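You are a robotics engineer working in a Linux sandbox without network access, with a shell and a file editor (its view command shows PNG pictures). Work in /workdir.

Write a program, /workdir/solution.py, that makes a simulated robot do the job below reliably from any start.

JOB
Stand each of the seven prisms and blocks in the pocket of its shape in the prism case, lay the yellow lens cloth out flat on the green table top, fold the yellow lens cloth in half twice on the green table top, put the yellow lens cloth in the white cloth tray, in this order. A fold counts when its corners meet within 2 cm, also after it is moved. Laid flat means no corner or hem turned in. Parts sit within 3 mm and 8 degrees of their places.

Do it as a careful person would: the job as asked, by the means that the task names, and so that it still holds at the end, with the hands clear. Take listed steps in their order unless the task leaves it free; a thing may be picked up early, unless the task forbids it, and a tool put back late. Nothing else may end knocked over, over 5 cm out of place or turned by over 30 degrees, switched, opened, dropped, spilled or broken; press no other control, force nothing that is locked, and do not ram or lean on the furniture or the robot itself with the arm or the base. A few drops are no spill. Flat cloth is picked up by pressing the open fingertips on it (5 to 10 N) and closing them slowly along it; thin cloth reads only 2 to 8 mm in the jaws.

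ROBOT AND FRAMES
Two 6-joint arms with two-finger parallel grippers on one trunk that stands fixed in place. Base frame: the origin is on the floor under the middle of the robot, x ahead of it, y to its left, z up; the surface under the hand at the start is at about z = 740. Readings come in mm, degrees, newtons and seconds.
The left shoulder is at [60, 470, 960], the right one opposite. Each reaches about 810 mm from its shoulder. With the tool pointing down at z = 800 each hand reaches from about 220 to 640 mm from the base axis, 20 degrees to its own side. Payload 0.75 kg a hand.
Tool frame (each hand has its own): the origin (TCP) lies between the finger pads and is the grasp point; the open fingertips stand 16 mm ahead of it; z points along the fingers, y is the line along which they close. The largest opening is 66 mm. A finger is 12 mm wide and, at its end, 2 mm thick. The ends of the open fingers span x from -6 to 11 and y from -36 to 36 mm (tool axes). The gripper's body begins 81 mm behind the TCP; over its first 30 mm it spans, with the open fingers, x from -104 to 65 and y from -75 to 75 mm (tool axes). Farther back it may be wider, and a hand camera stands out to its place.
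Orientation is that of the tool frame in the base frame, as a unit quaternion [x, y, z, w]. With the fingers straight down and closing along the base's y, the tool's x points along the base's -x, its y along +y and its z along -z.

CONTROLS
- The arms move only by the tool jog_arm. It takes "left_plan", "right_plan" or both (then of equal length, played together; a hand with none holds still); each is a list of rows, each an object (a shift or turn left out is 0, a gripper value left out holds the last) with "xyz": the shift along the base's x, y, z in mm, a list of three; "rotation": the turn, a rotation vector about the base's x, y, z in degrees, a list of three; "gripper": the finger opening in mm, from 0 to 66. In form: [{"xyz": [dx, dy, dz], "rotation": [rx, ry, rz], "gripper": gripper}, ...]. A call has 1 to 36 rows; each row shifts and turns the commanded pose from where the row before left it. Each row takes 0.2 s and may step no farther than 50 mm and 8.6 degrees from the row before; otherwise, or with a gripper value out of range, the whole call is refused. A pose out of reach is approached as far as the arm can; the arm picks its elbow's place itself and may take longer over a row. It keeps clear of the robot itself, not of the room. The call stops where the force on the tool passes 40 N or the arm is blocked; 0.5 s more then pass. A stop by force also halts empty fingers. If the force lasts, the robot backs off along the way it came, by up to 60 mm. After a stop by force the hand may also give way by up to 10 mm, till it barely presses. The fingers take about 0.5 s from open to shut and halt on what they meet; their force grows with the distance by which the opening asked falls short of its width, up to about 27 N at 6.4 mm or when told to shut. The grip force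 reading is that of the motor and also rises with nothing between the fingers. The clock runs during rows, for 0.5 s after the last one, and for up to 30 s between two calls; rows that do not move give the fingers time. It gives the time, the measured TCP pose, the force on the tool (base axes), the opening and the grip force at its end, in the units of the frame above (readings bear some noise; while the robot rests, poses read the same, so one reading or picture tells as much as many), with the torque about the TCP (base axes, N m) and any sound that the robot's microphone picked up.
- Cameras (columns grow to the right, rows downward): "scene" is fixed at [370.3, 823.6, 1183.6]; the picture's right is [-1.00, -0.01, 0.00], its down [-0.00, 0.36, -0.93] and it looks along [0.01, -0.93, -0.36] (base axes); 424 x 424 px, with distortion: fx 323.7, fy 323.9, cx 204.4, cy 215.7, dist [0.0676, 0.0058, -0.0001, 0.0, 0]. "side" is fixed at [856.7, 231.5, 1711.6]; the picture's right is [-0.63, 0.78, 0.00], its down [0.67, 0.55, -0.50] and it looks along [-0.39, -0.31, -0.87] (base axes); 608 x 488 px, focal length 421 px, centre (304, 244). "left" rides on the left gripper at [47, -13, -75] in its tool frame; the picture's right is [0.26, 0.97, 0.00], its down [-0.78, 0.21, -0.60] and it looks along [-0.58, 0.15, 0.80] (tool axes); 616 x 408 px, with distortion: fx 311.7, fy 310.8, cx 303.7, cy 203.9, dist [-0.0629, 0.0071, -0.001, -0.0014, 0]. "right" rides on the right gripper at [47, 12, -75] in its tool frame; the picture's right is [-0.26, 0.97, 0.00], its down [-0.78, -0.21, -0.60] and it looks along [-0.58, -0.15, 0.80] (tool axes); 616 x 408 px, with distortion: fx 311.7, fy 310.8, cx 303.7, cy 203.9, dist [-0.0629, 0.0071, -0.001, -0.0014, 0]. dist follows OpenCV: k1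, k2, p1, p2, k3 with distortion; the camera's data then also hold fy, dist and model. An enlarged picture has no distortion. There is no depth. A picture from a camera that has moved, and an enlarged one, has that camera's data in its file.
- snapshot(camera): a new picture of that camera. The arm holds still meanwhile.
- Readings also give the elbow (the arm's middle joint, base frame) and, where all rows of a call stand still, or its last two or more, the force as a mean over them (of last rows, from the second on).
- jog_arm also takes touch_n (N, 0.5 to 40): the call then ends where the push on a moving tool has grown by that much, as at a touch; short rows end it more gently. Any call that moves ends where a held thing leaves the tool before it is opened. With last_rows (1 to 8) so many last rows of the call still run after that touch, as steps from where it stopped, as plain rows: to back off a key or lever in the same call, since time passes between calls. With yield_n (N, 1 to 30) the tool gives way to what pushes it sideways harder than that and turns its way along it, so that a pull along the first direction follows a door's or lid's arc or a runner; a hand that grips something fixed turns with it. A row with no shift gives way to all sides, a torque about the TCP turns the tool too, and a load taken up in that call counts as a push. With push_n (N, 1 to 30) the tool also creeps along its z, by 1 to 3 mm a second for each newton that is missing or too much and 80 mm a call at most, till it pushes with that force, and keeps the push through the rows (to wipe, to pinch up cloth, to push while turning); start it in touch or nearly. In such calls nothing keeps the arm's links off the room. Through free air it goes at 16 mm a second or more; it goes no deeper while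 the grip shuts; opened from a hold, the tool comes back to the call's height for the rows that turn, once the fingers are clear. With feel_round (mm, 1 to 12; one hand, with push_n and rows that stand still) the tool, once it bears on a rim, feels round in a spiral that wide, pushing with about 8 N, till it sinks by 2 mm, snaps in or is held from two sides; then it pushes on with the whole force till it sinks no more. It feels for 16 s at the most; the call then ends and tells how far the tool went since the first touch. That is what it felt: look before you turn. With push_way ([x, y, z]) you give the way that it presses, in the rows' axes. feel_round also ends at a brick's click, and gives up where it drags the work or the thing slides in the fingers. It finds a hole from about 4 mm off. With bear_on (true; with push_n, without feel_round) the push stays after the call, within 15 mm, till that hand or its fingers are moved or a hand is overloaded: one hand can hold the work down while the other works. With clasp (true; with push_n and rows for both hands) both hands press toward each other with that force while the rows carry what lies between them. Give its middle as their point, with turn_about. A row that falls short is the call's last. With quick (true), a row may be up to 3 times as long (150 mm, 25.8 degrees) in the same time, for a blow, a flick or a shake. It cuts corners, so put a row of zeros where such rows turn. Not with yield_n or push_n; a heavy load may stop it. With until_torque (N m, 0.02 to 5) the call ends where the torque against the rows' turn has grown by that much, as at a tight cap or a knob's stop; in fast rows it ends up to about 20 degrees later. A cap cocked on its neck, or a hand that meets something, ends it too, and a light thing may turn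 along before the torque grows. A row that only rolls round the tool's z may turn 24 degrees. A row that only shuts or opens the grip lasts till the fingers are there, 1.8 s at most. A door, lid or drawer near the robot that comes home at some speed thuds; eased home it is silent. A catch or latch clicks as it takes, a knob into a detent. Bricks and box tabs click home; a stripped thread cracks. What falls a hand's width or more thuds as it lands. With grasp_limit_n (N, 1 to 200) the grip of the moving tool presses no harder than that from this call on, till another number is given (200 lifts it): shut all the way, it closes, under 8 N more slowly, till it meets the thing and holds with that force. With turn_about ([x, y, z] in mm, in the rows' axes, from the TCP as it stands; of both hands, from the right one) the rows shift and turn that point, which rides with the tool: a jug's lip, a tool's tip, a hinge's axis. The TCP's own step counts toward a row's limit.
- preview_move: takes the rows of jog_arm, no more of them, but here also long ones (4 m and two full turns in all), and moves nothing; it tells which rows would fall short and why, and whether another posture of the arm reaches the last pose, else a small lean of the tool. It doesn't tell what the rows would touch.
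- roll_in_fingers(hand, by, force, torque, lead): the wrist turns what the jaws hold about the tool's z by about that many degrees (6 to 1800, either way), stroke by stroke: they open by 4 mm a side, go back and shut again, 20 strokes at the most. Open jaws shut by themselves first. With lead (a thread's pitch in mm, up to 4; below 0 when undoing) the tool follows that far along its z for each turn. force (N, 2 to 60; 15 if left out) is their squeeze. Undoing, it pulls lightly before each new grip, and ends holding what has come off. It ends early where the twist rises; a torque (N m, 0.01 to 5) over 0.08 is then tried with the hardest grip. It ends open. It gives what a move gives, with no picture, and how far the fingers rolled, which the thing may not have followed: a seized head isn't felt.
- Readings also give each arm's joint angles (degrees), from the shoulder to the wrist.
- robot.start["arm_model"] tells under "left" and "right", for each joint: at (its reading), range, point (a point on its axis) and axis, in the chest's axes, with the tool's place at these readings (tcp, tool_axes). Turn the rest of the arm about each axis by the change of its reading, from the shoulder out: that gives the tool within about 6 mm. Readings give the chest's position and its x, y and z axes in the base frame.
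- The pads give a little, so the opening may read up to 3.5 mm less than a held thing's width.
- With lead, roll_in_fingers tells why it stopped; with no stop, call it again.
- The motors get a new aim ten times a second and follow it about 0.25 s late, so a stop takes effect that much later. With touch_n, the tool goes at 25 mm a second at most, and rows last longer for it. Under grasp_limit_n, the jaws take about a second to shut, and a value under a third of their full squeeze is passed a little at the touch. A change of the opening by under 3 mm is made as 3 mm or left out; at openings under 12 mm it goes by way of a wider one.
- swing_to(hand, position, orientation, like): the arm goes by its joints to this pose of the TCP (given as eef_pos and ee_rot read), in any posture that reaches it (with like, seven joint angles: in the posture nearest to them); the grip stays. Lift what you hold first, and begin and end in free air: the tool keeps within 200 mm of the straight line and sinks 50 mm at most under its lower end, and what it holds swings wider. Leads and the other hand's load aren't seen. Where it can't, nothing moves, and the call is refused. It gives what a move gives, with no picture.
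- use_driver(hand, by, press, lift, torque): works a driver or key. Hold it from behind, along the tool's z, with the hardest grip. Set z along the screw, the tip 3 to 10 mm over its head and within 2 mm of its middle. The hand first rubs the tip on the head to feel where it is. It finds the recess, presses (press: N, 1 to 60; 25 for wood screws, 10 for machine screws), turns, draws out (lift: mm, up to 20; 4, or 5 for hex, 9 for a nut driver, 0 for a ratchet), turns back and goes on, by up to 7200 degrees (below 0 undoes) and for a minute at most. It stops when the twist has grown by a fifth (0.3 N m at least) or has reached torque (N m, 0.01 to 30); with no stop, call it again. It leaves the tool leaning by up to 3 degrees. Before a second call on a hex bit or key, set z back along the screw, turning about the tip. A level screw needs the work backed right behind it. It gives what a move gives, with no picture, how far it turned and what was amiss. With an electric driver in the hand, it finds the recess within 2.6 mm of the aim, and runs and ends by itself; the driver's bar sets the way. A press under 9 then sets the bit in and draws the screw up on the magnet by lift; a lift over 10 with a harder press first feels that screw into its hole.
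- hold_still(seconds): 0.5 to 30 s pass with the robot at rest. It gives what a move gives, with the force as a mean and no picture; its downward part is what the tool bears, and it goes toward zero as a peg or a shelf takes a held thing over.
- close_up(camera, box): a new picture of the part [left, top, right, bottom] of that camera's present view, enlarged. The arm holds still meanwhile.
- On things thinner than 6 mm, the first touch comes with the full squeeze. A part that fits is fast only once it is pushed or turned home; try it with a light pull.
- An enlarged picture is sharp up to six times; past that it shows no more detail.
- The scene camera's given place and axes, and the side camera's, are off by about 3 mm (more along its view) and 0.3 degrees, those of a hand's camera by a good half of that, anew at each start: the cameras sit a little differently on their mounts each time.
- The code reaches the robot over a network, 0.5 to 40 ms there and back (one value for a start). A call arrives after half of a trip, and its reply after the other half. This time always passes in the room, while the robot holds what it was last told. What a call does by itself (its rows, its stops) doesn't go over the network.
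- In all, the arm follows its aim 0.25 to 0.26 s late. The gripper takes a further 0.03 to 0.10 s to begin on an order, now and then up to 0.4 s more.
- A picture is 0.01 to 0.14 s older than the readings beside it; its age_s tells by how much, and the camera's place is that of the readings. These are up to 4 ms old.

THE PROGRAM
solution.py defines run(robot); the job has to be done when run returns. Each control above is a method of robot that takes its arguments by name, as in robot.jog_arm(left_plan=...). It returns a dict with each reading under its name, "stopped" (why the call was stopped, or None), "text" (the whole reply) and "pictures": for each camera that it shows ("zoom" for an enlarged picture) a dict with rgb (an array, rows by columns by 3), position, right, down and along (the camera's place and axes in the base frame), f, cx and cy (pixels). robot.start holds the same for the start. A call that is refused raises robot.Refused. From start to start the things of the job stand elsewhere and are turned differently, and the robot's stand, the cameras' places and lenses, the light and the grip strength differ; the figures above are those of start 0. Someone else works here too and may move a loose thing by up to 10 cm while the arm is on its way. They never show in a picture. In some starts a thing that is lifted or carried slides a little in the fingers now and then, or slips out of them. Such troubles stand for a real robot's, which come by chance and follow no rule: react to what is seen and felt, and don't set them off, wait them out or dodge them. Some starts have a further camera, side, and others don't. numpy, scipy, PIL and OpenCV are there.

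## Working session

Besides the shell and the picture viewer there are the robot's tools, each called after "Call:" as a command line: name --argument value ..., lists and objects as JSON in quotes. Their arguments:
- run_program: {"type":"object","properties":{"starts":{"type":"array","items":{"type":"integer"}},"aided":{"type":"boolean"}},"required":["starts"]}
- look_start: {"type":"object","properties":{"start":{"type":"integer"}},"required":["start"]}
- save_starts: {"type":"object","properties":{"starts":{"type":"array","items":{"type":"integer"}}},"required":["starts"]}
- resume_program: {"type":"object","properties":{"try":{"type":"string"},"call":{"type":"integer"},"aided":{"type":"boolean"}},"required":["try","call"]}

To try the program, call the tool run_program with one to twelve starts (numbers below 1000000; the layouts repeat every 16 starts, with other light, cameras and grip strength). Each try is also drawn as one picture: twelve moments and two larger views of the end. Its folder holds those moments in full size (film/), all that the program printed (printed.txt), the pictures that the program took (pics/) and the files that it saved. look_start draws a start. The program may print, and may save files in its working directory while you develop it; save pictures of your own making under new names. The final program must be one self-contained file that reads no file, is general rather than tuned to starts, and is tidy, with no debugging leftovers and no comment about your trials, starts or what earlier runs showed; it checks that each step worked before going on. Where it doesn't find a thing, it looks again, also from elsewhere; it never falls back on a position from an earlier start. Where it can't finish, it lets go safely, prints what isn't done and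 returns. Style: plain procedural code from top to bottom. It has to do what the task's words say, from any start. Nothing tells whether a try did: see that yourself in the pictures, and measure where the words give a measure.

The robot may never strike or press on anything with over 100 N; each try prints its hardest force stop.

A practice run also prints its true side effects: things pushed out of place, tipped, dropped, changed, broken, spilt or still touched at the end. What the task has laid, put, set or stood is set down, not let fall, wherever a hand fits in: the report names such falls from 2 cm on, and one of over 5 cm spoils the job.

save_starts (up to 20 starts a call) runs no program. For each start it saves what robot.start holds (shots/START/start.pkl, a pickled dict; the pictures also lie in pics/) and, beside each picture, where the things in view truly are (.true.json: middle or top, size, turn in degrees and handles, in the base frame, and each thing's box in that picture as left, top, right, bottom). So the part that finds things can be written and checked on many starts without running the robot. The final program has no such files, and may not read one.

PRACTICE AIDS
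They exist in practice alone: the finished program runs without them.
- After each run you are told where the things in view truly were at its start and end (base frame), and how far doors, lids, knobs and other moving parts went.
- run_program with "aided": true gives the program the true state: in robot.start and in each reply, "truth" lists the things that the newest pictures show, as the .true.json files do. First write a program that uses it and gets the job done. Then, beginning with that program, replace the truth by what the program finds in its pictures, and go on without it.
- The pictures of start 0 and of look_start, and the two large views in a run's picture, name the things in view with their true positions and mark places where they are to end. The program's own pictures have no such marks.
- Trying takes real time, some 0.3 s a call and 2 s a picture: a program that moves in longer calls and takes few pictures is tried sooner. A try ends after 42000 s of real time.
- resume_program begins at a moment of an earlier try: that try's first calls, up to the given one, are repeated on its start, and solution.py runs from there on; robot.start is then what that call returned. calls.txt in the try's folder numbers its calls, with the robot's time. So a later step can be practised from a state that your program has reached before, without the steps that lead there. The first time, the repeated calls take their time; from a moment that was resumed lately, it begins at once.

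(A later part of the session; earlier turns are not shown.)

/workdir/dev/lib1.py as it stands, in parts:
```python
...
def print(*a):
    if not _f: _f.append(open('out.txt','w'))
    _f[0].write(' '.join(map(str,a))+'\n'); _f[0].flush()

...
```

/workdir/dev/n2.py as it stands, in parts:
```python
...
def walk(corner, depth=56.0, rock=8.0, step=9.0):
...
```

```bash
cd /workdir && grep -nE '^\s*#|  # ' solution.py | grep -v -- '-----' | cut -c1-150; grep -niE 'trial|debug|truth|earlier run|start [0-9]|open\(|print\(' solution.py | cut -c1-150; python3 - <<'E'
import ast
t=ast.parse(open('/workdir/solution.py').read())
for f in ast.walk(t):
    if isinstance(f,ast.FunctionDef):
        st={n.id for n in ast.walk(f) if isinstance(n,ast.Name) and isinstance(n.ctx,ast.Store)}|{a.arg for a in f.args.args}
        ld={n.id for n in ast.walk(f) if isinstance(n,ast.Name) and isinstance(n.ctx,ast.Load)}
        u=st-ld-{'_'}
        if u: print(f.name,u)
E
sed -n '/spreading the cloth$/,/folding the cloth$/p' solution.py
```

```text
19:# What the program knows at the moment: the robot, its last readings, and a record for each arm.
142:# The calibration of an arm: joint zeros, joint flex, shift and tilt of its foot, shift and tilt of its camera.
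211:# A joint rests short of its command: its weight sags it, and friction holds it anywhere in a band.
212:# An arm's "slack" tells where in that band each joint is, from -1 to 1.
340:# A finger's sections in the tool frame: z, least and greatest x, and its inner and outer y from the pad.
342:# The rest of the hand as boxes (middle and half size): rail, camera, housing and wrist.
533:# End faces, counter-clockwise, as they lie in the case.
743:# Views of the case for calibration: distance, tilt, and heading and roll away from the arm's own heading.
999:# The face of the robot's own platform, with the margin that the arms keep from it.
1001:# Ways to pinch a prism: the heading along which the fingers close, a point of that line, and how unsteady it is.
1780:# A pinch has one fingertip on the cloth and ploughs a corner or hem up to it with the other. Its tries for one
1781:# ply and for two: the opening, how far inside the cloth its middle lies, and how much lower the outer fingertip is.
2156:# One step of two fingertips that walk along the cloth, row by row: the hand's tilt, its advance and its opening.
2392:# The record of a lay: the spots that were held, the way in which the cloth trails from them, spots to be shunned
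2393:# and, of a folded cloth, the open corners.
2520:# The way of a corner that is folded over: its advance and its height, as shares of the whole distance.
2523:# How far beside its target a corner of one ply or two is set. This shares out what the outer layer loses on its
2524:# way round the second crease.
2897:        print("The cloth tray does not stand where it stood.")
2920:        print("The robot refused a move:", refusal)
2924:        print("Not done:", step)
# ---------------------------------------------------------------- spreading the cloth

# The record of a lay: the spots that were held, the way in which the cloth trails from them, spots to be shunned
# and, of a folded cloth, the open corners.
NO_LAY = {"held": [], "out": None, "shunned": [], "open": []}


def spot_on(outline, k, doubt):
    """A point of an outline, described like a corner."""
    ahead, behind = outline[(k + 12) % len(outline)] - outline[k], outline[k - 12] - outline[k]
    angle = (heading(behind) - heading(ahead)) % 360.0
    return {"at": outline[k], "inward": heading(ahead) + angle / 2, "angle": angle, "doubt": doubt}


def likely_corners(outline, last):
    """An outline's corners, with less doubt on those that the last lay makes likely to be the cloth's own."""
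    corners, is_open = corners_along(outline), area_of(outline) > 0.72 * CLOTH_SIDE ** 2
    known = [(spot, doubt) for spot, doubt in last["held"] if doubt < 12.0 or is_open]
    if last["out"] is not None:
        known.append((outline[(outline @ last["out"][:2]).argmax()], 0.0))
    for spot, doubt in known:
        near = [corner for corner in corners if np.linalg.norm(corner["at"] - spot[:2]) < 32.0]
        if not near:
            near = [spot_on(outline, np.linalg.norm(outline - spot[:2], axis=1).argmin(), 40.0)]
            corners += near
        corner = min(near, key=lambda corner: corner["doubt"])
        corner["doubt"] = corner["doubt"] + 20.0 if is_open and doubt else 1.0 + 0.2 * min(corner["doubt"], 40.0)
    for corner in corners:
        corner["doubt"] += 25.0 * sum(np.linalg.norm(corner["at"] - spot) < 40.0 for spot in last["shunned"])
    return corners


def pairs_along(outline, corners, spent):
    """Pairs of spots on an outline that may be neighbouring corners of the cloth, with their doubt; the best first."""
    pairs = []
    for first in sorted(corners, key=lambda corner: corner["doubt"])[:4]:
        within = np.linalg.norm(outline - first["at"], axis=1) < 0.85 * CLOTH_SIDE
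        for second in corners + [spot_on(outline, k, 50.0) for k in np.flatnonzero(within != np.roll(within, 1))]:
            span = np.linalg.norm(first["at"] - second["at"])
            doubt = first["doubt"] + min(second["doubt"], 50.0)
            doubt += 0.15 * max(0.0, 275.0 - span) + 1.5 * max(0.0, span - 298.0)
            if spent and all(min(np.linalg.norm(c["at"] - spot[:2]) for spot in spent) < 55.0 for c in (first, second)):
                doubt += 70.0
            if span > 150.0 and first["doubt"] < min(second["doubt"], 35.0):
                pairs.append((doubt, first, second))
    return sorted(pairs, key=lambda pair: pair[0])


def turned_stances(pair):
    """Stances for both hands on a pair of spots that suit them also when these have become the cloth's far corners."""
    line, options = pair[0]["at"] - pair[1]["at"], {}
    for hand, corner, side in zip(HANDS, pair, (0.5, -0.5)):
        end = world["place"][0] + [CLOTH_SIDE / 2, side * np.linalg.norm(line), 0.0]
        outward, spin = heading(end - world[hand]["shoulder"]), turn_to_front(hand, corner, heading(line))
        options[hand] = pinch_stances(hand, corner, lambda yaw: 0.25 * max(0.0, abs(wrap(yaw - outward) + spin) - 45.0))
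    return next((ways for ways in joint_stances(options)
                 if apart_at({hand: ways[hand]["hover"] for hand in HANDS}) > 40.0), None)


def opening_hold(outline, last):
    """The stances from which a crumpled cloth is likeliest to open, of both hands or else of one; None out of reach."""
    corners = last["open"] or likely_corners(outline, last)
    spent, best = [spot for spot, _ in last["held"]], (110.0, None)
    if len(spent) == 1:
        spent.append(outline[(outline @ last["out"][:2]).argmax()])
    for doubt, *pair in pairs_along(outline, corners, spent)[:6]:
        for left, right in (pair, pair[::-1]):
            twist = abs(wrap(heading(left["at"] - right["at"]) - 90.0))
            chosen = twist < 125.0 and doubt < best[0] and turned_stances((left, right))
            if chosen:
                cost = doubt + 0.05 * twist + 0.2 * sum(way["cost"] for way in chosen.values())
                best = min(best, (cost, chosen), key=lambda option: option[0])
    if best[1] is None:
        for corner, hand in itertools.product(corners, HANDS):
            for way in pinch_stances(hand, corner)[:1]:
                best = min(best, (corner["doubt"] + 0.3 * way["cost"] - 1e3, {hand: way}), key=lambda option: option[0])
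    return best[1]


def hang_and_lay(chosen, last):
    """Pinch the cloth at these stances, let it hang and trail it onto its place. Gives a record of that lay."""
    place = world["place"]
    step_aside(hand for hand in HANDS if hand not in chosen)
    if not pinch(chosen, TOP_PINCH if last["open"] else 0):
        return dict(last, open=[], shunned=last["shunned"] + [way["corner"]["at"] for way in chosen.values()])
    if len(chosen) == 1:
        out = trail_across(*chosen, place)
    else:
        out = bearing(180.0) if lay_down(place[0] + [CLOTH_SIDE / 2 - 8.0, 0.0, 0.0]) else None
    held = [(tip(hand), way["corner"]["doubt"]) for hand, way in chosen.items()]
    put_down(place)
    world["cloth"] = place[0]
    return NO_LAY if out is None else dict(NO_LAY, held=held, out=out)


def turn_longest_hem(outline):
    """Of a cloth with a side hem folded in, turn the longest side to the robot. Tells whether there was such a hem."""
    corners = four_corners(outline, 0.0)
    (left, near, right, far), stray = shape_of(outline, corners)
    if area_of(outline) < 0.66 * CLOTH_SIDE ** 2 or stray > 35.0 or max(left, right) < max(near, far) + 10.0:
        return False
    swivel(pose_of(np.array([corner["at"] for corner in corners])), 90.0 if left > right else -90.0, 0.2 * (near + far))
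    return True


def spread_cloth():
    """Hang the cloth from spots ever nearer to two of its corners till it lies open, and flatten it. Where a corner
    stays tucked under, the cloth is turned over by its near corners. Tells whether it lies flat."""
    last, slack = dict(NO_LAY, open=world.pop("open corners", [])), 0.0
    for _ in range(20):
        outline = see_cloth()
        corners = open_corners(outline, min(25.0 + 2.0 * slack, 36.0))
        if corners and flatten(corners, slack):
            return True
        if corners:
            outline, quad = see_quadrangle()
            last, slack = dict(NO_LAY, shunned=[] if quad is None else 2 * [quad[0], quad[3]]), slack + 3.0
        if outline is not None and turn_longest_hem(outline):
            outline, last = see_cloth(), NO_LAY
        chosen = None if outline is None else opening_hold(outline, last)
        if chosen is None:
            return False
        last = hang_and_lay(chosen, last)
        if map_at(tray_region(), outline).any() and see_tray():
            make_room()
    return False


# ---------------------------------------------------------------- folding the cloth
```

```bash
cd /workdir && cp -r src src_v17 && cp solution.py dev/final_v17.py && wc -l solution.py
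```

```text
2924 solution.py
```

Call:
run_program --starts '[200,201,202,203,204,205,206,207,208,209,210,211]'

```text
start 200: the program ran to its end; ended at 1138 s after 690 calls; force stops 0; side effects: none; picture: runs/122_start200/film.png
truly, at the start (base frame, mm): prism case middle [551.0, 356.0, 749.0], turned 96.0 degrees; triangular prism middle [317.0, 320.0, 761.0], turned -65.0 degrees; half round block middle [310.0, 477.0, 761.0], turned -98.0 degrees; right angle prism middle [404.0, 532.0, 760.0], turned 130.0 degrees; oblong block middle [307.0, 397.0, 761.0], turned -10.0 degrees; round rod lens middle [372.0, 311.0, 761.0], turned -90.0 degrees; splitter cube middle [373.0, 450.0, 761.0], turned 51.0 degrees; trapezoid prism middle [385.0, 394.0, 761.0], turned -141.0 degrees; yellow lens cloth middle [596.0, -279.0, 757.0], its own corners [[603.0, -200.0, 741.0], [620.0, -272.0, 741.0], [589.0, -413.0, 742.0], [564.0, -297.0, 766.0]], 19% lying open; green table top top [635.0, 350.0, 740.0], turned -90.0 degrees; white cloth tray inside top [393.0, -221.0, 743.0], turned -102.0 degrees; black pad middle [339.0, 403.0, 743.0], turned -90.0 degrees; white cloth tray middle [393.0, -221.0, 752.0], turned -102.0 degrees
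truly, at the end (base frame, mm): prism case middle [559.0, 353.0, 749.0], turned 95.0 degrees; triangular prism middle [537.0, 267.0, 762.0], turned -25.0 degrees; half round block middle [522.0, 345.0, 762.0], turned 95.0 degrees; right angle prism middle [516.0, 436.0, 762.0], turned 95.0 degrees; oblong block middle [603.0, 263.0, 762.0], turned 95.0 degrees; round rod lens middle [596.0, 317.0, 762.0], turned -75.0 degrees; splitter cube middle [591.0, 373.0, 762.0], turned 95.0 degrees; trapezoid prism middle [585.0, 441.0, 762.0], turned 95.0 degrees; yellow lens cloth middle [423.0, -225.0, 748.0], its own corners [[388.0, -138.0, 751.0], [396.0, -146.0, 749.0], [399.0, -133.0, 747.0], [394.0, -134.0, 754.0]], 25% lying open; green table top top [635.0, 350.0, 740.0], turned -90.0 degrees; white cloth tray inside top [408.0, -219.0, 743.0], turned -104.0 degrees; black pad middle [339.0, 403.0, 743.0], turned -90.0 degrees; white cloth tray middle [408.0, -219.0, 752.0], turned -104.0 degrees

start 201: the program ran to its end; ended at 11375 s after 5689 calls; force stops 4, the hardest at 59 N; side effects: none; picture: runs/122_start201/film.png
truly, at the start (base frame, mm): prism case middle [569.0, 392.0, 749.0], turned -59.0 degrees; triangular prism middle [315.0, 281.0, 761.0], turned 114.0 degrees; half round block middle [309.0, 476.0, 761.0], turned -99.0 degrees; right angle prism middle [373.0, 485.0, 761.0], turned -81.0 degrees; oblong block middle [304.0, 396.0, 761.0], turned -11.0 degrees; round rod lens middle [386.0, 278.0, 761.0], turned 14.0 degrees; splitter cube middle [367.0, 428.0, 761.0], turned -71.0 degrees; trapezoid prism middle [366.0, 366.0, 761.0], turned -103.0 degrees; yellow lens cloth middle [656.0, -263.0,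 757.0], its own corners [[602.0, -205.0, 741.0], [672.0, -231.0, 741.0], [726.0, -388.0, 741.0], [670.0, -214.0, 746.0]], 20% lying open; green table top top [635.0, 350.0, 740.0], turned -90.0 degrees; white cloth tray inside top [387.0, -147.0, 743.0], turned -72.0 degrees; black pad middle [337.0, 400.0, 743.0], turned -91.0 degrees; white cloth tray middle [387.0, -147.0, 752.0], turned -72.0 degrees
truly, at the end (base frame, mm): prism case middle [577.0, 388.0, 749.0], turned -58.0 degrees; triangular prism middle [557.0, 473.0, 762.0], turned -177.0 degrees; half round block middle [607.0, 412.0, 762.0], turned -57.0 degrees; right angle prism middle [654.0, 335.0, 762.0], turned -58.0 degrees; oblong block middle [497.0, 448.0, 762.0], turned -58.0 degrees; round rod lens middle [527.0, 403.0, 762.0], turned 30.0 degrees; splitter cube middle [558.0, 355.0, 762.0], turned -147.0 degrees; trapezoid prism middle [594.0, 298.0, 762.0], turned -58.0 degrees; yellow lens cloth middle [518.0, -71.0, 745.0], its own corners [[579.0, -143.0, 741.0], [571.0, -140.0, 751.0], [596.0, -132.0, 745.0], [573.0, -146.0, 750.0]], 25% lying open; green table top top [635.0, 350.0, 740.0], turned -90.0 degrees; white cloth tray inside top [355.0, -151.0, 743.0], turned -64.0 degrees; black pad middle [337.0, 400.0, 743.0], turned -91.0 degrees; white cloth tray middle [355.0, -151.0, 752.0], turned -64.0 degrees
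Not done: folding the cloth twice with its corners meeting
Not done: putting the cloth in the tray

start 202: the program ran to its end; ended at 5270 s after 2718 calls; force stops 5, the hardest at 57 N; side effects: none; picture: runs/122_start202/film.png
truly, at the start (base frame, mm): prism case middle [564.0, 441.0, 749.0], turned -11.0 degrees; triangular prism middle [309.0, 318.0, 761.0], turned -66.0 degrees; half round block middle [307.0, 475.0, 761.0], turned -99.0 degrees; right angle prism middle [371.0, 484.0, 761.0], turned -81.0 degrees; oblong block middle [302.0, 396.0, 761.0], turned -11.0 degrees; round rod lens middle [354.0, 380.0, 761.0], turned -103.0 degrees; splitter cube middle [364.0, 427.0, 761.0], turned -71.0 degrees; trapezoid prism middle [489.0, 299.0, 755.0], turned -176.0 degrees; yellow lens cloth middle [583.0, -275.0, 758.0], its own corners [[530.0, -202.0, 741.0], [605.0, -255.0, 740.0], [648.0, -397.0, 741.0], [555.0, -252.0, 778.0]], 20% lying open; green table top top [635.0, 350.0, 740.0], turned -90.0 degrees; white cloth tray inside top [370.0, -211.0, 743.0], turned -83.0 degrees; black pad middle [334.0, 400.0, 743.0], turned -91.0 degrees; white cloth tray middle [370.0, -211.0, 752.0], turned -83.0 degrees
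truly, at the end (base frame, mm): prism case middle [565.0, 441.0, 749.0], turned -11.0 degrees; triangular prism middle [487.0, 495.0, 762.0], turned -11.0 degrees; half round block middle [568.0, 478.0, 762.0], turned -12.0 degrees; right angle prism middle [658.0, 458.0, 762.0], turned -11.0 degrees; oblong block middle [467.0, 424.0, 762.0], turned -11.0 degrees; round rod lens middle [520.0, 415.0, 762.0], turned -94.0 degrees; splitter cube middle [576.0, 404.0, 762.0], turned -11.0 degrees; trapezoid prism middle [642.0, 391.0, 762.0], turned -12.0 degrees; yellow lens cloth middle [373.0, -197.0, 747.0], its own corners [[301.0, -138.0, 752.0], [309.0, -137.0, 756.0], [307.0, -130.0, 745.0], [304.0, -134.0, 748.0]], 26% lying open; green table top top [635.0, 350.0, 740.0], turned -90.0 degrees; white cloth tray inside top [369.0, -206.0, 743.0], turned -83.0 degrees; black pad middle [334.0, 400.0, 743.0], turned -91.0 degrees; white cloth tray middle [369.0, -206.0, 752.0], turned -83.0 degrees

start 203: the program ran to its end; ended at 984 s after 579 calls; force stops 0; side effects: none; picture: runs/122_start203/film.png
truly, at the start (base frame, mm): prism case middle [568.0, 323.0, 749.0], turned -115.0 degrees; triangular prism middle [318.0, 260.0, 757.0], turned 97.0 degrees; half round block middle [306.0, 475.0, 761.0], turned -98.0 degrees; right angle prism middle [366.0, 510.0, 761.0], turned 63.0 degrees; oblong block middle [303.0, 395.0, 761.0], turned -10.0 degrees; round rod lens middle [379.0, 250.0, 753.0], turned 177.0 degrees; splitter cube middle [365.0, 428.0, 761.0], turned -70.0 degrees; trapezoid prism middle [415.0, 336.0, 755.0], turned 85.0 degrees; yellow lens cloth middle [562.0, -284.0, 757.0], its own corners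 [[526.0, -193.0, 741.0], [595.0, -265.0, 741.0], [654.0, -407.0, 741.0], [544.0, -254.0, 787.0]], 21% lying open; green table top top [635.0, 350.0, 740.0], turned -90.0 degrees; white cloth tray inside top [387.0, -244.0, 743.0], turned -76.0 degrees; black pad middle [335.0, 400.0, 743.0], turned -90.0 degrees; white cloth tray middle [387.0, -244.0, 752.0], turned -76.0 degrees
truly, at the end (base frame, mm): prism case middle [571.0, 323.0, 749.0], turned -114.0 degrees; triangular prism middle [633.0, 386.0, 762.0], turned 126.0 degrees; half round block middle [608.0, 312.0, 762.0], turned -114.0 degrees; right angle prism middle [570.0, 230.0, 762.0], turned -114.0 degrees; oblong block middle [578.0, 424.0, 762.0], turned 66.0 degrees; round rod lens middle [557.0, 373.0, 762.0], turned -163.0 degrees; splitter cube middle [534.0, 321.0, 762.0], turned -114.0 degrees; trapezoid prism middle [506.0, 259.0, 762.0], turned -115.0 degrees; yellow lens cloth middle [376.0, -243.0, 748.0], its own corners [[302.0, -182.0, 745.0], [306.0, -187.0, 752.0], [298.0, -189.0, 752.0], [303.0, -183.0, 746.0]], 25% lying open; green table top top [635.0, 350.0, 740.0], turned -90.0 degrees; white cloth tray inside top [378.0, -240.0, 743.0], turned -75.0 degrees; black pad middle [335.0, 400.0, 743.0], turned -90.0 degrees; white cloth tray middle [378.0, -240.0, 752.0], turned -75.0 degrees

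start 204: the program ran to its end; ended at 6583 s after 3314 calls; force stops 2, the hardest at 54 N; side effects: none; picture: runs/122_start204/film.png
truly, at the start (base frame, mm): prism case middle [587.0, 369.0, 749.0], turned -179.0 degrees; triangular prism middle [310.0, 313.0, 761.0], turned -63.0 degrees; half round block middle [300.0, 470.0, 761.0], turned -96.0 degrees; right angle prism middle [359.0, 538.0, 758.0], turned 113.0 degrees; oblong block middle [295.0, 407.0, 761.0], turned -81.0 degrees; round rod lens middle [365.0, 305.0, 761.0], turned -88.0 degrees; splitter cube middle [360.0, 425.0, 761.0], turned -68.0 degrees; trapezoid prism middle [361.0, 363.0, 761.0], turned -100.0 degrees; yellow lens cloth middle [609.0, -305.0, 758.0], its own corners [[552.0, -225.0, 741.0], [629.0, -269.0, 741.0], [699.0, -425.0, 741.0], [553.0, -307.0, 763.0]], 22% lying open; green table top top [635.0, 350.0, 740.0], turned -90.0 degrees; white cloth tray inside top [359.0, -247.0, 743.0], turned -84.0 degrees; black pad middle [331.0, 396.0, 743.0], turned -88.0 degrees; white cloth tray middle [359.0, -247.0, 752.0], turned -84.0 degrees
truly, at the end (base frame, mm): prism case middle [593.0, 368.0, 749.0], turned -179.0 degrees; triangular prism middle [677.0, 339.0, 762.0], turned 60.0 degrees; half round block middle [600.0, 330.0, 762.0], turned -179.0 degrees; right angle prism middle [509.0, 330.0, 762.0], turned -180.0 degrees; oblong block middle [688.0, 405.0, 762.0], turned -179.0 degrees; round rod lens middle [634.0, 403.0, 762.0], turned -77.0 degrees; splitter cube middle [577.0, 402.0, 762.0], turned 1.0 degrees; trapezoid prism middle [509.0, 401.0, 762.0], turned -179.0 degrees; yellow lens cloth middle [363.0, -241.0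, 747.0], its own corners [[294.0, -184.0, 752.0], [294.0, -174.0, 745.0], [290.0, -178.0, 747.0], [287.0, -182.0, 746.0]], 26% lying open; green table top top [635.0, 350.0, 740.0], turned -90.0 degrees; white cloth tray inside top [361.0, -243.0, 743.0], turned -85.0 degrees; black pad middle [331.0, 396.0, 743.0], turned -88.0 degrees; white cloth tray middle [361.0, -243.0, 752.0], turned -85.0 degrees

start 205: the program ran to its end; ended at 854 s after 523 calls; force stops 1, the hardest at 52 N; side effects: none; picture: runs/122_start205/film.png
truly, at the start (base frame, mm): prism case middle [589.0, 407.0, 749.0], turned 28.0 degrees; triangular prism middle [302.0, 316.0, 761.0], turned -66.0 degrees; half round block middle [298.0, 473.0, 761.0], turned -99.0 degrees; right angle prism middle [359.0, 509.0, 761.0], turned -39.0 degrees; oblong block middle [294.0, 393.0, 761.0], turned -11.0 degrees; round rod lens middle [385.0, 257.0, 758.0], turned -56.0 degrees; splitter cube middle [365.0, 435.0, 761.0], turned -95.0 degrees; trapezoid prism middle [375.0, 337.0, 761.0], turned -167.0 degrees; yellow lens cloth middle [611.0, -298.0, 755.0], its own corners [[575.0, -217.0, 741.0], [640.0, -278.0, 741.0], [683.0, -424.0, 741.0], [572.0, -355.0, 741.0]], 22% lying open; green table top top [635.0, 350.0, 740.0], turned -90.0 degrees; white cloth tray inside top [368.0, -220.0, 743.0], turned -85.0 degrees; white cloth tray middle [368.0, -220.0, 752.0], turned -85.0 degrees; black pad middle [326.0, 398.0, 743.0], turned -91.0 degrees
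truly, at the end (base frame, mm): prism case middle [590.0, 407.0, 749.0], turned 29.0 degrees; triangular prism middle [504.0, 391.0, 762.0], turned -91.0 degrees; half round block middle [569.0, 437.0, 762.0], turned 29.0 degrees; right angle prism middle [651.0, 480.0, 762.0], turned 29.0 degrees; oblong block middle [526.0, 329.0, 762.0], turned 29.0 degrees; round rod lens middle [572.0, 357.0, 762.0], turned 11.0 degrees; splitter cube middle [623.0, 385.0, 762.0], turned -61.0 degrees; trapezoid prism middle [683.0, 418.0, 762.0], turned 29.0 degrees; yellow lens cloth middle [371.0, -213.0, 747.0], its own corners [[308.0, -141.0, 745.0], [307.0, -148.0, 752.0], [307.0, -146.0, 755.0], [313.0, -147.0, 752.0]], 25% lying open; green table top top [635.0, 350.0, 740.0], turned -90.0 degrees; white cloth tray inside top [370.0, -214.0, 743.0], turned -84.0 degrees; black pad middle [326.0, 398.0, 743.0], turned -91.0 degrees; white cloth tray middle [370.0, -214.0, 752.0], turned -84.0 degrees

start 206: the program ran to its end; ended at 3980 s after 2066 calls; force stops 0; side effects: none; picture: runs/122_start206/film.png
truly, at the start (base frame, mm): prism case middle [533.0, 256.0, 749.0], turned -65.0 degrees; triangular prism middle [250.0, 103.0, 749.0], turned 161.0 degrees; half round block middle [281.0, 357.0, 761.0], turned -74.0 degrees; right angle prism middle [346.0, 351.0, 761.0], turned -27.0 degrees; oblong block middle [253.0, 245.0, 761.0], turned -10.0 degrees; round rod lens middle [319.0, 104.0, 755.0], turned -153.0 degrees; splitter cube middle [361.0, 260.0, 758.0], turned -177.0 degrees; trapezoid prism middle [332.0, 203.0, 761.0], turned 172.0 degrees; yellow lens cloth middle [538.0, -396.0, 760.0], its own corners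 [[531.0, -311.0, 741.0], [566.0, -400.0, 744.0], [564.0, -526.0, 741.0], [509.0, -399.0, 760.0]], 19% lying open; green table top top [585.0, 200.0, 740.0], turned -90.0 degrees; white cloth tray inside top [339.0, -387.0, 743.0], turned -101.0 degrees; black pad middle [285.0, 250.0, 743.0], turned -90.0 degrees; white cloth tray middle [339.0, -387.0, 752.0], turned -101.0 degrees
truly, at the end (base frame, mm): prism case middle [534.0, 258.0, 749.0], turned -67.0 degrees; triangular prism middle [525.0, 355.0, 762.0], turned -127.0 degrees; half round block middle [567.0, 277.0, 762.0], turned -68.0 degrees; right angle prism middle [602.0, 194.0, 762.0], turned -67.0 degrees; oblong block middle [465.0, 330.0, 762.0], turned 113.0 degrees; round rod lens middle [488.0, 281.0, 762.0], turned -140.0 degrees; splitter cube middle [510.0, 229.0, 762.0], turned 112.0 degrees; trapezoid prism middle [536.0, 166.0, 762.0], turned -68.0 degrees; yellow lens cloth middle [363.0, -392.0, 748.0], its own corners [[311.0, -314.0, 746.0], [307.0, -315.0, 751.0], [309.0, -317.0, 758.0], [318.0, -309.0, 745.0]], 25% lying open; green table top top [585.0, 200.0, 740.0], turned -90.0 degrees; white cloth tray inside top [353.0, -385.0, 743.0], turned -104.0 degrees; white cloth tray middle [353.0, -385.0, 752.0], turned -104.0 degrees; black pad middle [285.0, 250.0, 743.0], turned -90.0 degrees; blue t-shirt middle [537.0, 772.0, 784.0], its own corners (two of the hem, then the upper outer ends) [[443.0, 764.0, 743.0], [548.0, 791.0, 742.0], [457.0, 643.0, 752.0], [468.0, 832.0, 741.0]], the middle of its top edge [648.0, 740.0, 745.0], 12% lying open

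start 207: the program ran to its end; ended at 2006 s after 1128 calls; force stops 0; side effects: none; picture: runs/122_start207/film.png
truly, at the start (base frame, mm): prism case middle [567.0, 135.0, 749.0], turned 54.0 degrees; triangular prism middle [310.0, 92.0, 761.0], turned -5.0 degrees; half round block middle [298.0, 269.0, 761.0], turned -97.0 degrees; right angle prism middle [362.0, 280.0, 761.0], turned -79.0 degrees; oblong block middle [292.0, 347.0, 751.0], turned -97.0 degrees; round rod lens middle [388.0, 43.0, 753.0], turned 1.0 degrees; splitter cube middle [412.0, 233.0, 752.0], turned 103.0 degrees; trapezoid prism middle [358.0, 161.0, 761.0], turned -101.0 degrees; yellow lens cloth middle [588.0, -404.0, 755.0], its own corners [[531.0, -339.0, 741.0], [600.0, -397.0, 741.0], [668.0, -513.0, 741.0], [558.0, -409.0, 772.0]], 20% lying open; green table top top [635.0, 150.0, 740.0], turned -90.0 degrees; white cloth tray inside top [393.0, -432.0, 743.0], turned -97.0 degrees; black pad middle [328.0, 195.0, 743.0], turned -89.0 degrees; white cloth tray middle [393.0, -432.0, 752.0], turned -97.0 degrees
truly, at the end (base frame, mm): prism case middle [563.0, 137.0, 749.0], turned 53.0 degrees; triangular prism middle [491.0, 88.0, 762.0], turned -67.0 degrees; half round block middle [530.0, 156.0, 762.0], turned 53.0 degrees; right angle prism middle [587.0, 227.0, 762.0], turned 53.0 degrees; oblong block middle [537.0, 40.0, 762.0], turned -127.0 degrees; round rod lens middle [567.0, 85.0, 762.0], turned -173.0 degrees; splitter cube middle [601.0, 130.0, 762.0], turned 53.0 degrees; trapezoid prism middle [643.0, 185.0, 762.0], turned 53.0 degrees; yellow lens cloth middle [404.0, -431.0, 747.0], its own corners [[348.0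, -354.0, 751.0], [348.0, -356.0, 752.0], [348.0, -357.0, 745.0], [345.0, -355.0, 746.0]], 26% lying open; green table top top [635.0, 150.0, 740.0], turned -90.0 degrees; white cloth tray inside top [403.0, -425.0, 743.0], turned -97.0 degrees; white cloth tray middle [403.0, -425.0, 752.0], turned -97.0 degrees; black pad middle [330.0, 191.0, 743.0], turned -89.0 degrees; blue t-shirt middle [587.0, 722.0, 784.0], its own corners (two of the hem, then the upper outer ends) [[493.0, 714.0, 743.0], [598.0, 741.0, 742.0], [507.0, 593.0, 752.0], [518.0, 782.0, 741.0]], the middle of its top edge [698.0, 690.0, 745.0], 12% lying open

start 208: the program ran to its end; ended at 1480 s after 830 calls; force stops 0; side effects: none; picture: runs/122_start208/film.png
truly, at the start (base frame, mm): prism case middle [592.0, 111.0, 749.0], turned -123.0 degrees; triangular prism middle [319.0, 67.0, 759.0], turned 80.0 degrees; half round block middle [306.0, 275.0, 761.0], turned -98.0 degrees; right angle prism middle [370.0, 285.0, 761.0], turned -80.0 degrees; oblong block middle [303.0, 195.0, 761.0], turned -10.0 degrees; round rod lens middle [398.0, 50.0, 753.0], turned 7.0 degrees; splitter cube middle [365.0, 228.0, 761.0], turned -70.0 degrees; trapezoid prism middle [421.0, 179.0, 755.0], turned -93.0 degrees; yellow lens cloth middle [595.0, -417.0, 765.0], its own corners [[605.0, -319.0, 741.0], [604.0, -424.0, 740.0], [601.0, -554.0, 741.0], [546.0, -415.0, 761.0]], 20% lying open; green table top top [635.0, 150.0, 740.0], turned -90.0 degrees; white cloth tray inside top [376.0, -453.0, 743.0], turned -86.0 degrees; white cloth tray middle [376.0, -453.0, 752.0], turned -86.0 degrees; black pad middle [335.0, 200.0, 743.0], turned -90.0 degrees
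truly, at the end (base frame, mm): prism case middle [597.0, 115.0, 749.0], turned -122.0 degrees; triangular prism middle [677.0, 168.0, 762.0], turned -122.0 degrees; half round block middle [632.0, 98.0, 762.0], turned -123.0 degrees; right angle prism middle [583.0, 22.0, 762.0], turned -122.0 degrees; oblong block middle [618.0, 213.0, 762.0], turned -122.0 degrees; round rod lens middle [590.0, 166.0, 762.0], turned 154.0 degrees; splitter cube middle [560.0, 118.0, 762.0], turned 148.0 degrees; trapezoid prism middle [523.0, 60.0, 762.0], turned -122.0 degrees; yellow lens cloth middle [382.0, -447.0, 747.0], its own corners [[319.0, -380.0, 751.0], [326.0, -381.0, 757.0], [328.0, -368.0, 745.0], [322.0, -371.0, 749.0]], 27% lying open; green table top top [635.0, 150.0, 740.0], turned -90.0 degrees; white cloth tray inside top [381.0, -450.0, 743.0], turned -88.0 degrees; white cloth tray middle [381.0, -450.0, 752.0], turned -88.0 degrees; black pad middle [335.0, 200.0, 743.0], turned -90.0 degrees

start 209: the program ran to its end; ended at 3144 s after 1705 calls; force stops 1, the hardest at 40 N; side effects: none; picture: runs/122_start209/film.png
truly, at the start (base frame, mm): prism case middle [589.0, 359.0, 749.0], turned -54.0 degrees; triangular prism middle [312.0, 317.0, 761.0], turned -65.0 degrees; half round block middle [307.0, 475.0, 761.0], turned -98.0 degrees; right angle prism middle [387.0, 527.0, 761.0], turned 12.0 degrees; oblong block middle [303.0, 395.0, 761.0], turned -10.0 degrees; round rod lens middle [398.0, 250.0, 755.0], turned 97.0 degrees; splitter cube middle [365.0, 428.0, 761.0], turned -70.0 degrees; trapezoid prism middle [383.0, 337.0, 761.0], turned 130.0 degrees; yellow lens cloth middle [562.0, -253.0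, 755.0], its own corners [[566.0, -176.0, 741.0], [595.0, -231.0, 742.0], [619.0, -382.0, 741.0], [512.0, -257.0, 745.0]], 23% lying open; green table top top [635.0, 350.0, 740.0], turned -90.0 degrees; white cloth tray inside top [383.0, -244.0, 743.0], turned -106.0 degrees; white cloth tray middle [383.0, -244.0, 752.0], turned -106.0 degrees; black pad middle [335.0, 400.0, 743.0], turned -90.0 degrees
truly, at the end (base frame, mm): prism case middle [589.0, 359.0, 749.0], turned -54.0 degrees; triangular prism middle [569.0, 452.0, 762.0], turned -54.0 degrees; half round block middle [617.0, 385.0, 762.0], turned -54.0 degrees; right angle prism middle [669.0, 309.0, 762.0], turned -55.0 degrees; oblong block middle [506.0, 414.0, 762.0], turned 127.0 degrees; round rod lens middle [539.0, 371.0, 762.0], turned 129.0 degrees; splitter cube middle [572.0, 325.0, 762.0], turned -145.0 degrees; trapezoid prism middle [612.0, 270.0, 762.0], turned -54.0 degrees; yellow lens cloth middle [407.0, -248.0, 747.0], its own corners [[365.0, -162.0, 746.0], [369.0, -161.0, 749.0], [376.0, -161.0, 755.0], [371.0, -159.0, 745.0]], 27% lying open; green table top top [635.0, 350.0, 740.0], turned -90.0 degrees; white cloth tray inside top [405.0, -242.0, 743.0], turned -109.0 degrees; black pad middle [335.0, 400.0, 743.0], turned -90.0 degrees; white cloth tray middle [405.0, -242.0, 752.0], turned -109.0 degrees

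start 210: the program ran to its end; ended at 8133 s after 4193 calls; force stops 2, the hardest at 54 N; side effects: none; picture: runs/122_start210/film.png
truly, at the start (base frame, mm): prism case middle [595.0, 148.0, 749.0], turned 59.0 degrees; triangular prism middle [310.0, 96.0, 761.0], turned 166.0 degrees; half round block middle [312.0, 303.0, 761.0], turned 87.0 degrees; right angle prism middle [392.0, 304.0, 761.0], turned 145.0 degrees; oblong block middle [308.0, 196.0, 761.0], turned -10.0 degrees; round rod lens middle [400.0, 104.0, 761.0], turned -106.0 degrees; splitter cube middle [359.0, 234.0, 761.0], turned 96.0 degrees; trapezoid prism middle [388.0, 161.0, 761.0], turned 113.0 degrees; yellow lens cloth middle [555.0, -416.0, 763.0], its own corners [[519.0, -325.0, 741.0], [560.0, -422.0, 740.0], [642.0, -512.0, 741.0], [488.0, -449.0, 762.0]], 21% lying open; green table top top [635.0, 150.0, 740.0], turned -90.0 degrees; white cloth tray inside top [369.0, -392.0, 743.0], turned -79.0 degrees; white cloth tray middle [369.0, -392.0, 752.0], turned -79.0 degrees; black pad middle [340.0, 201.0, 743.0], turned -90.0 degrees
truly, at the end (base frame, mm): prism case middle [602.0, 150.0, 749.0], turned 59.0 degrees; triangular prism middle [528.0, 84.0, 762.0], turned 178.0 degrees; half round block middle [567.0, 164.0, 762.0], turned 59.0 degrees; right angle prism middle [615.0, 241.0, 762.0], turned 58.0 degrees; oblong block middle [584.0, 50.0, 762.0], turned -122.0 degrees; round rod lens middle [610.0, 97.0, 762.0], turned -50.0 degrees; splitter cube middle [640.0, 146.0, 762.0], turned -122.0 degrees; trapezoid prism middle [675.0, 204.0, 762.0], turned 58.0 degrees; yellow lens cloth middle [357.0, -400.0, 748.0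], its own corners [[278.0, -350.0, 746.0], [279.0, -353.0, 751.0], [276.0, -356.0, 752.0], [279.0, -357.0, 753.0]], 25% lying open; green table top top [635.0, 150.0, 740.0], turned -90.0 degrees; white cloth tray inside top [369.0, -388.0, 743.0], turned -79.0 degrees; white cloth tray middle [369.0, -388.0, 752.0], turned -79.0 degrees; black pad middle [340.0, 201.0, 743.0], turned -90.0 degrees; blue t-shirt middle [587.0, 722.0, 784.0], its own corners (two of the hem, then the upper outer ends) [[493.0, 714.0, 743.0], [598.0, 741.0, 742.0], [507.0, 593.0, 752.0], [518.0, 782.0, 741.0]], the middle of its top edge [698.0, 690.0, 745.0], 12% lying open

start 211: the program ran to its end; ended at 1580 s after 878 calls; force stops 1, the hardest at 40 N; side effects: none; picture: runs/122_start211/film.png
truly, at the start (base frame, mm): prism case middle [592.0, 361.0, 749.0], turned 171.0 degrees; triangular prism middle [308.0, 332.0, 761.0], turned -164.0 degrees; half round block middle [306.0, 475.0, 761.0], turned -98.0 degrees; right angle prism middle [383.0, 513.0, 761.0], turned -52.0 degrees; oblong block middle [303.0, 395.0, 761.0], turned -10.0 degrees; round rod lens middle [385.0, 339.0, 761.0], turned 2.0 degrees; splitter cube middle [365.0, 428.0, 761.0], turned -70.0 degrees; trapezoid prism middle [410.0, 398.0, 757.0], turned -96.0 degrees; yellow lens cloth middle [576.0, -270.0, 758.0], its own corners [[520.0, -188.0, 741.0], [578.0, -225.0, 741.0], [643.0, -383.0, 741.0], [527.0, -318.0, 741.0]], 24% lying open; green table top top [635.0, 350.0, 740.0], turned -90.0 degrees; white cloth tray inside top [384.0, -163.0, 743.0], turned -104.0 degrees; black pad middle [335.0, 400.0, 743.0], turned -90.0 degrees; white cloth tray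 middle [384.0, -163.0, 752.0], turned -104.0 degrees
truly, at the end (base frame, mm): prism case middle [598.0, 358.0, 749.0], turned 171.0 degrees; triangular prism middle [687.0, 315.0, 762.0], turned -69.0 degrees; half round block middle [598.0, 320.0, 762.0], turned 171.0 degrees; right angle prism middle [508.0, 336.0, 762.0], turned 171.0 degrees; oblong block middle [697.0, 379.0, 762.0], turned 171.0 degrees; round rod lens middle [644.0, 385.0, 762.0], turned 15.0 degrees; splitter cube middle [587.0, 394.0, 762.0], turned -99.0 degrees; trapezoid prism middle [521.0, 405.0, 762.0], turned 171.0 degrees; yellow lens cloth middle [415.0, -172.0, 747.0], its own corners [[371.0, -90.0, 746.0], [367.0, -93.0, 747.0], [376.0, -88.0, 753.0], [371.0, -88.0, 745.0]], 26% lying open; green table top top [635.0, 350.0, 740.0], turned -90.0 degrees; white cloth tray inside top [403.0, -163.0, 743.0], turned -105.0 degrees; black pad middle [335.0, 400.0, 743.0], turned -90.0 degrees; white cloth tray middle [403.0, -163.0, 752.0], turned -105.0 degrees
```

```bash
cd /workdir; cmp solution.py dev/final_v17.py && echo same; ls runs/122_start201 runs/122_start205; ls runs/122_start201/pics | wc -l; tail -c 1500 runs/122_start205/printed.txt | cut -c1-300; head -c 1200 runs/122_start205/calls.txt; cat dev/pchk.py; sed -n "/the prisms' shapes and the case/,/^def /p" solution.py
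```

```text
same
runs/122_start201:
calls.txt
film
film.png
pics
printed.txt
solution.py

runs/122_start205:
calls.txt
film
film.png
pics
printed.txt
solution.py
2396
1 0.1 s snapshot
2 0.3 s close_up
3 3.7 s jog_arm
4 6.1 s jog_arm
5 6.1 s snapshot
6 8.6 s jog_arm
7 8.7 s snapshot
8 11.5 s jog_arm
9 11.6 s close_up
10 15.4 s jog_arm
11 15.4 s close_up
12 18.6 s jog_arm
13 18.7 s close_up
14 20.8 s jog_arm
15 20.8 s close_up
16 24.2 s jog_arm
17 24.3 s close_up
18 27.1 s jog_arm
19 27.1 s close_up
20 32.0 s jog_arm
21 32.1 s close_up
22 35.3 s jog_arm
23 38.6 s jog_arm
24 38.7 s snapshot
25 41.9 s jog_arm
26 41.9 s snapshot
27 44.5 s jog_arm
28 44.5 s close_up
29 50.0 s jog_arm
30 50.1 s close_up
31 52.5 s jog_arm
32 52.6 s close_up
33 58.8 s jog_arm
34 58.9 s close_up
35 61.2 s jog_arm
36 61.3 s close_up
37 64.7 s jog_arm
38 67.5 s jog_arm
39 67.5 s snapshot
40 72.5 s jog_arm
41 72.6 s snapshot
42 74.6 s jog_arm
43 74.6 s snapshot
44 80.8 s jog_arm
45 80.8 s snapshot
46 83.0 s jog_arm
47 83.0 s snapshot
48 87.0 s jog_arm
49 87.0 s snapshot
50 91.0 s jog_arm
51 91.0 s close_up
52 92.4 s jog_arm
53 94.0 s jog_arm
54 94.7 s jog_arm
55 95.4 s jog_arm
56 96.2 s jog_arm
57 96.9 s jog_arm
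58 98.3 s jog_arm
59 99.0 s jog_arm
60 100.5 s jog_arm
61 106.5 s jog_arm
62 106.5 s snapshot
63 108.1 s jog_arm
64 108.2 s snapshot
65 109.2 s jog_arm
66 110.5 s joexec(open('/workdir/dev/off.py').read())
for r in sorted(sum((glob.glob('/workdir/runs/%s*'%p) for p in sys.argv[1:]),[])):
    T=pickle.load(open(r+'/log.pkl','rb'))['truth']; c=T['prism case']; f=(np.array(c['centre']),turn(2,c['yaw']))
    print(r.split('t')[-1],' '.join('%.1f/%.0f/%.0f'%(np.linalg.norm(apply(inverse(f),np.array(T[n]['centre']))[:2]-POCKETS[n]),T[n]['centre'][2]-762,T[n]['tilt']) for n in OUTLINES))
# ---------------------------------------------------------------- the prisms' shapes and the case

def arc(radius, first, last, count):
```

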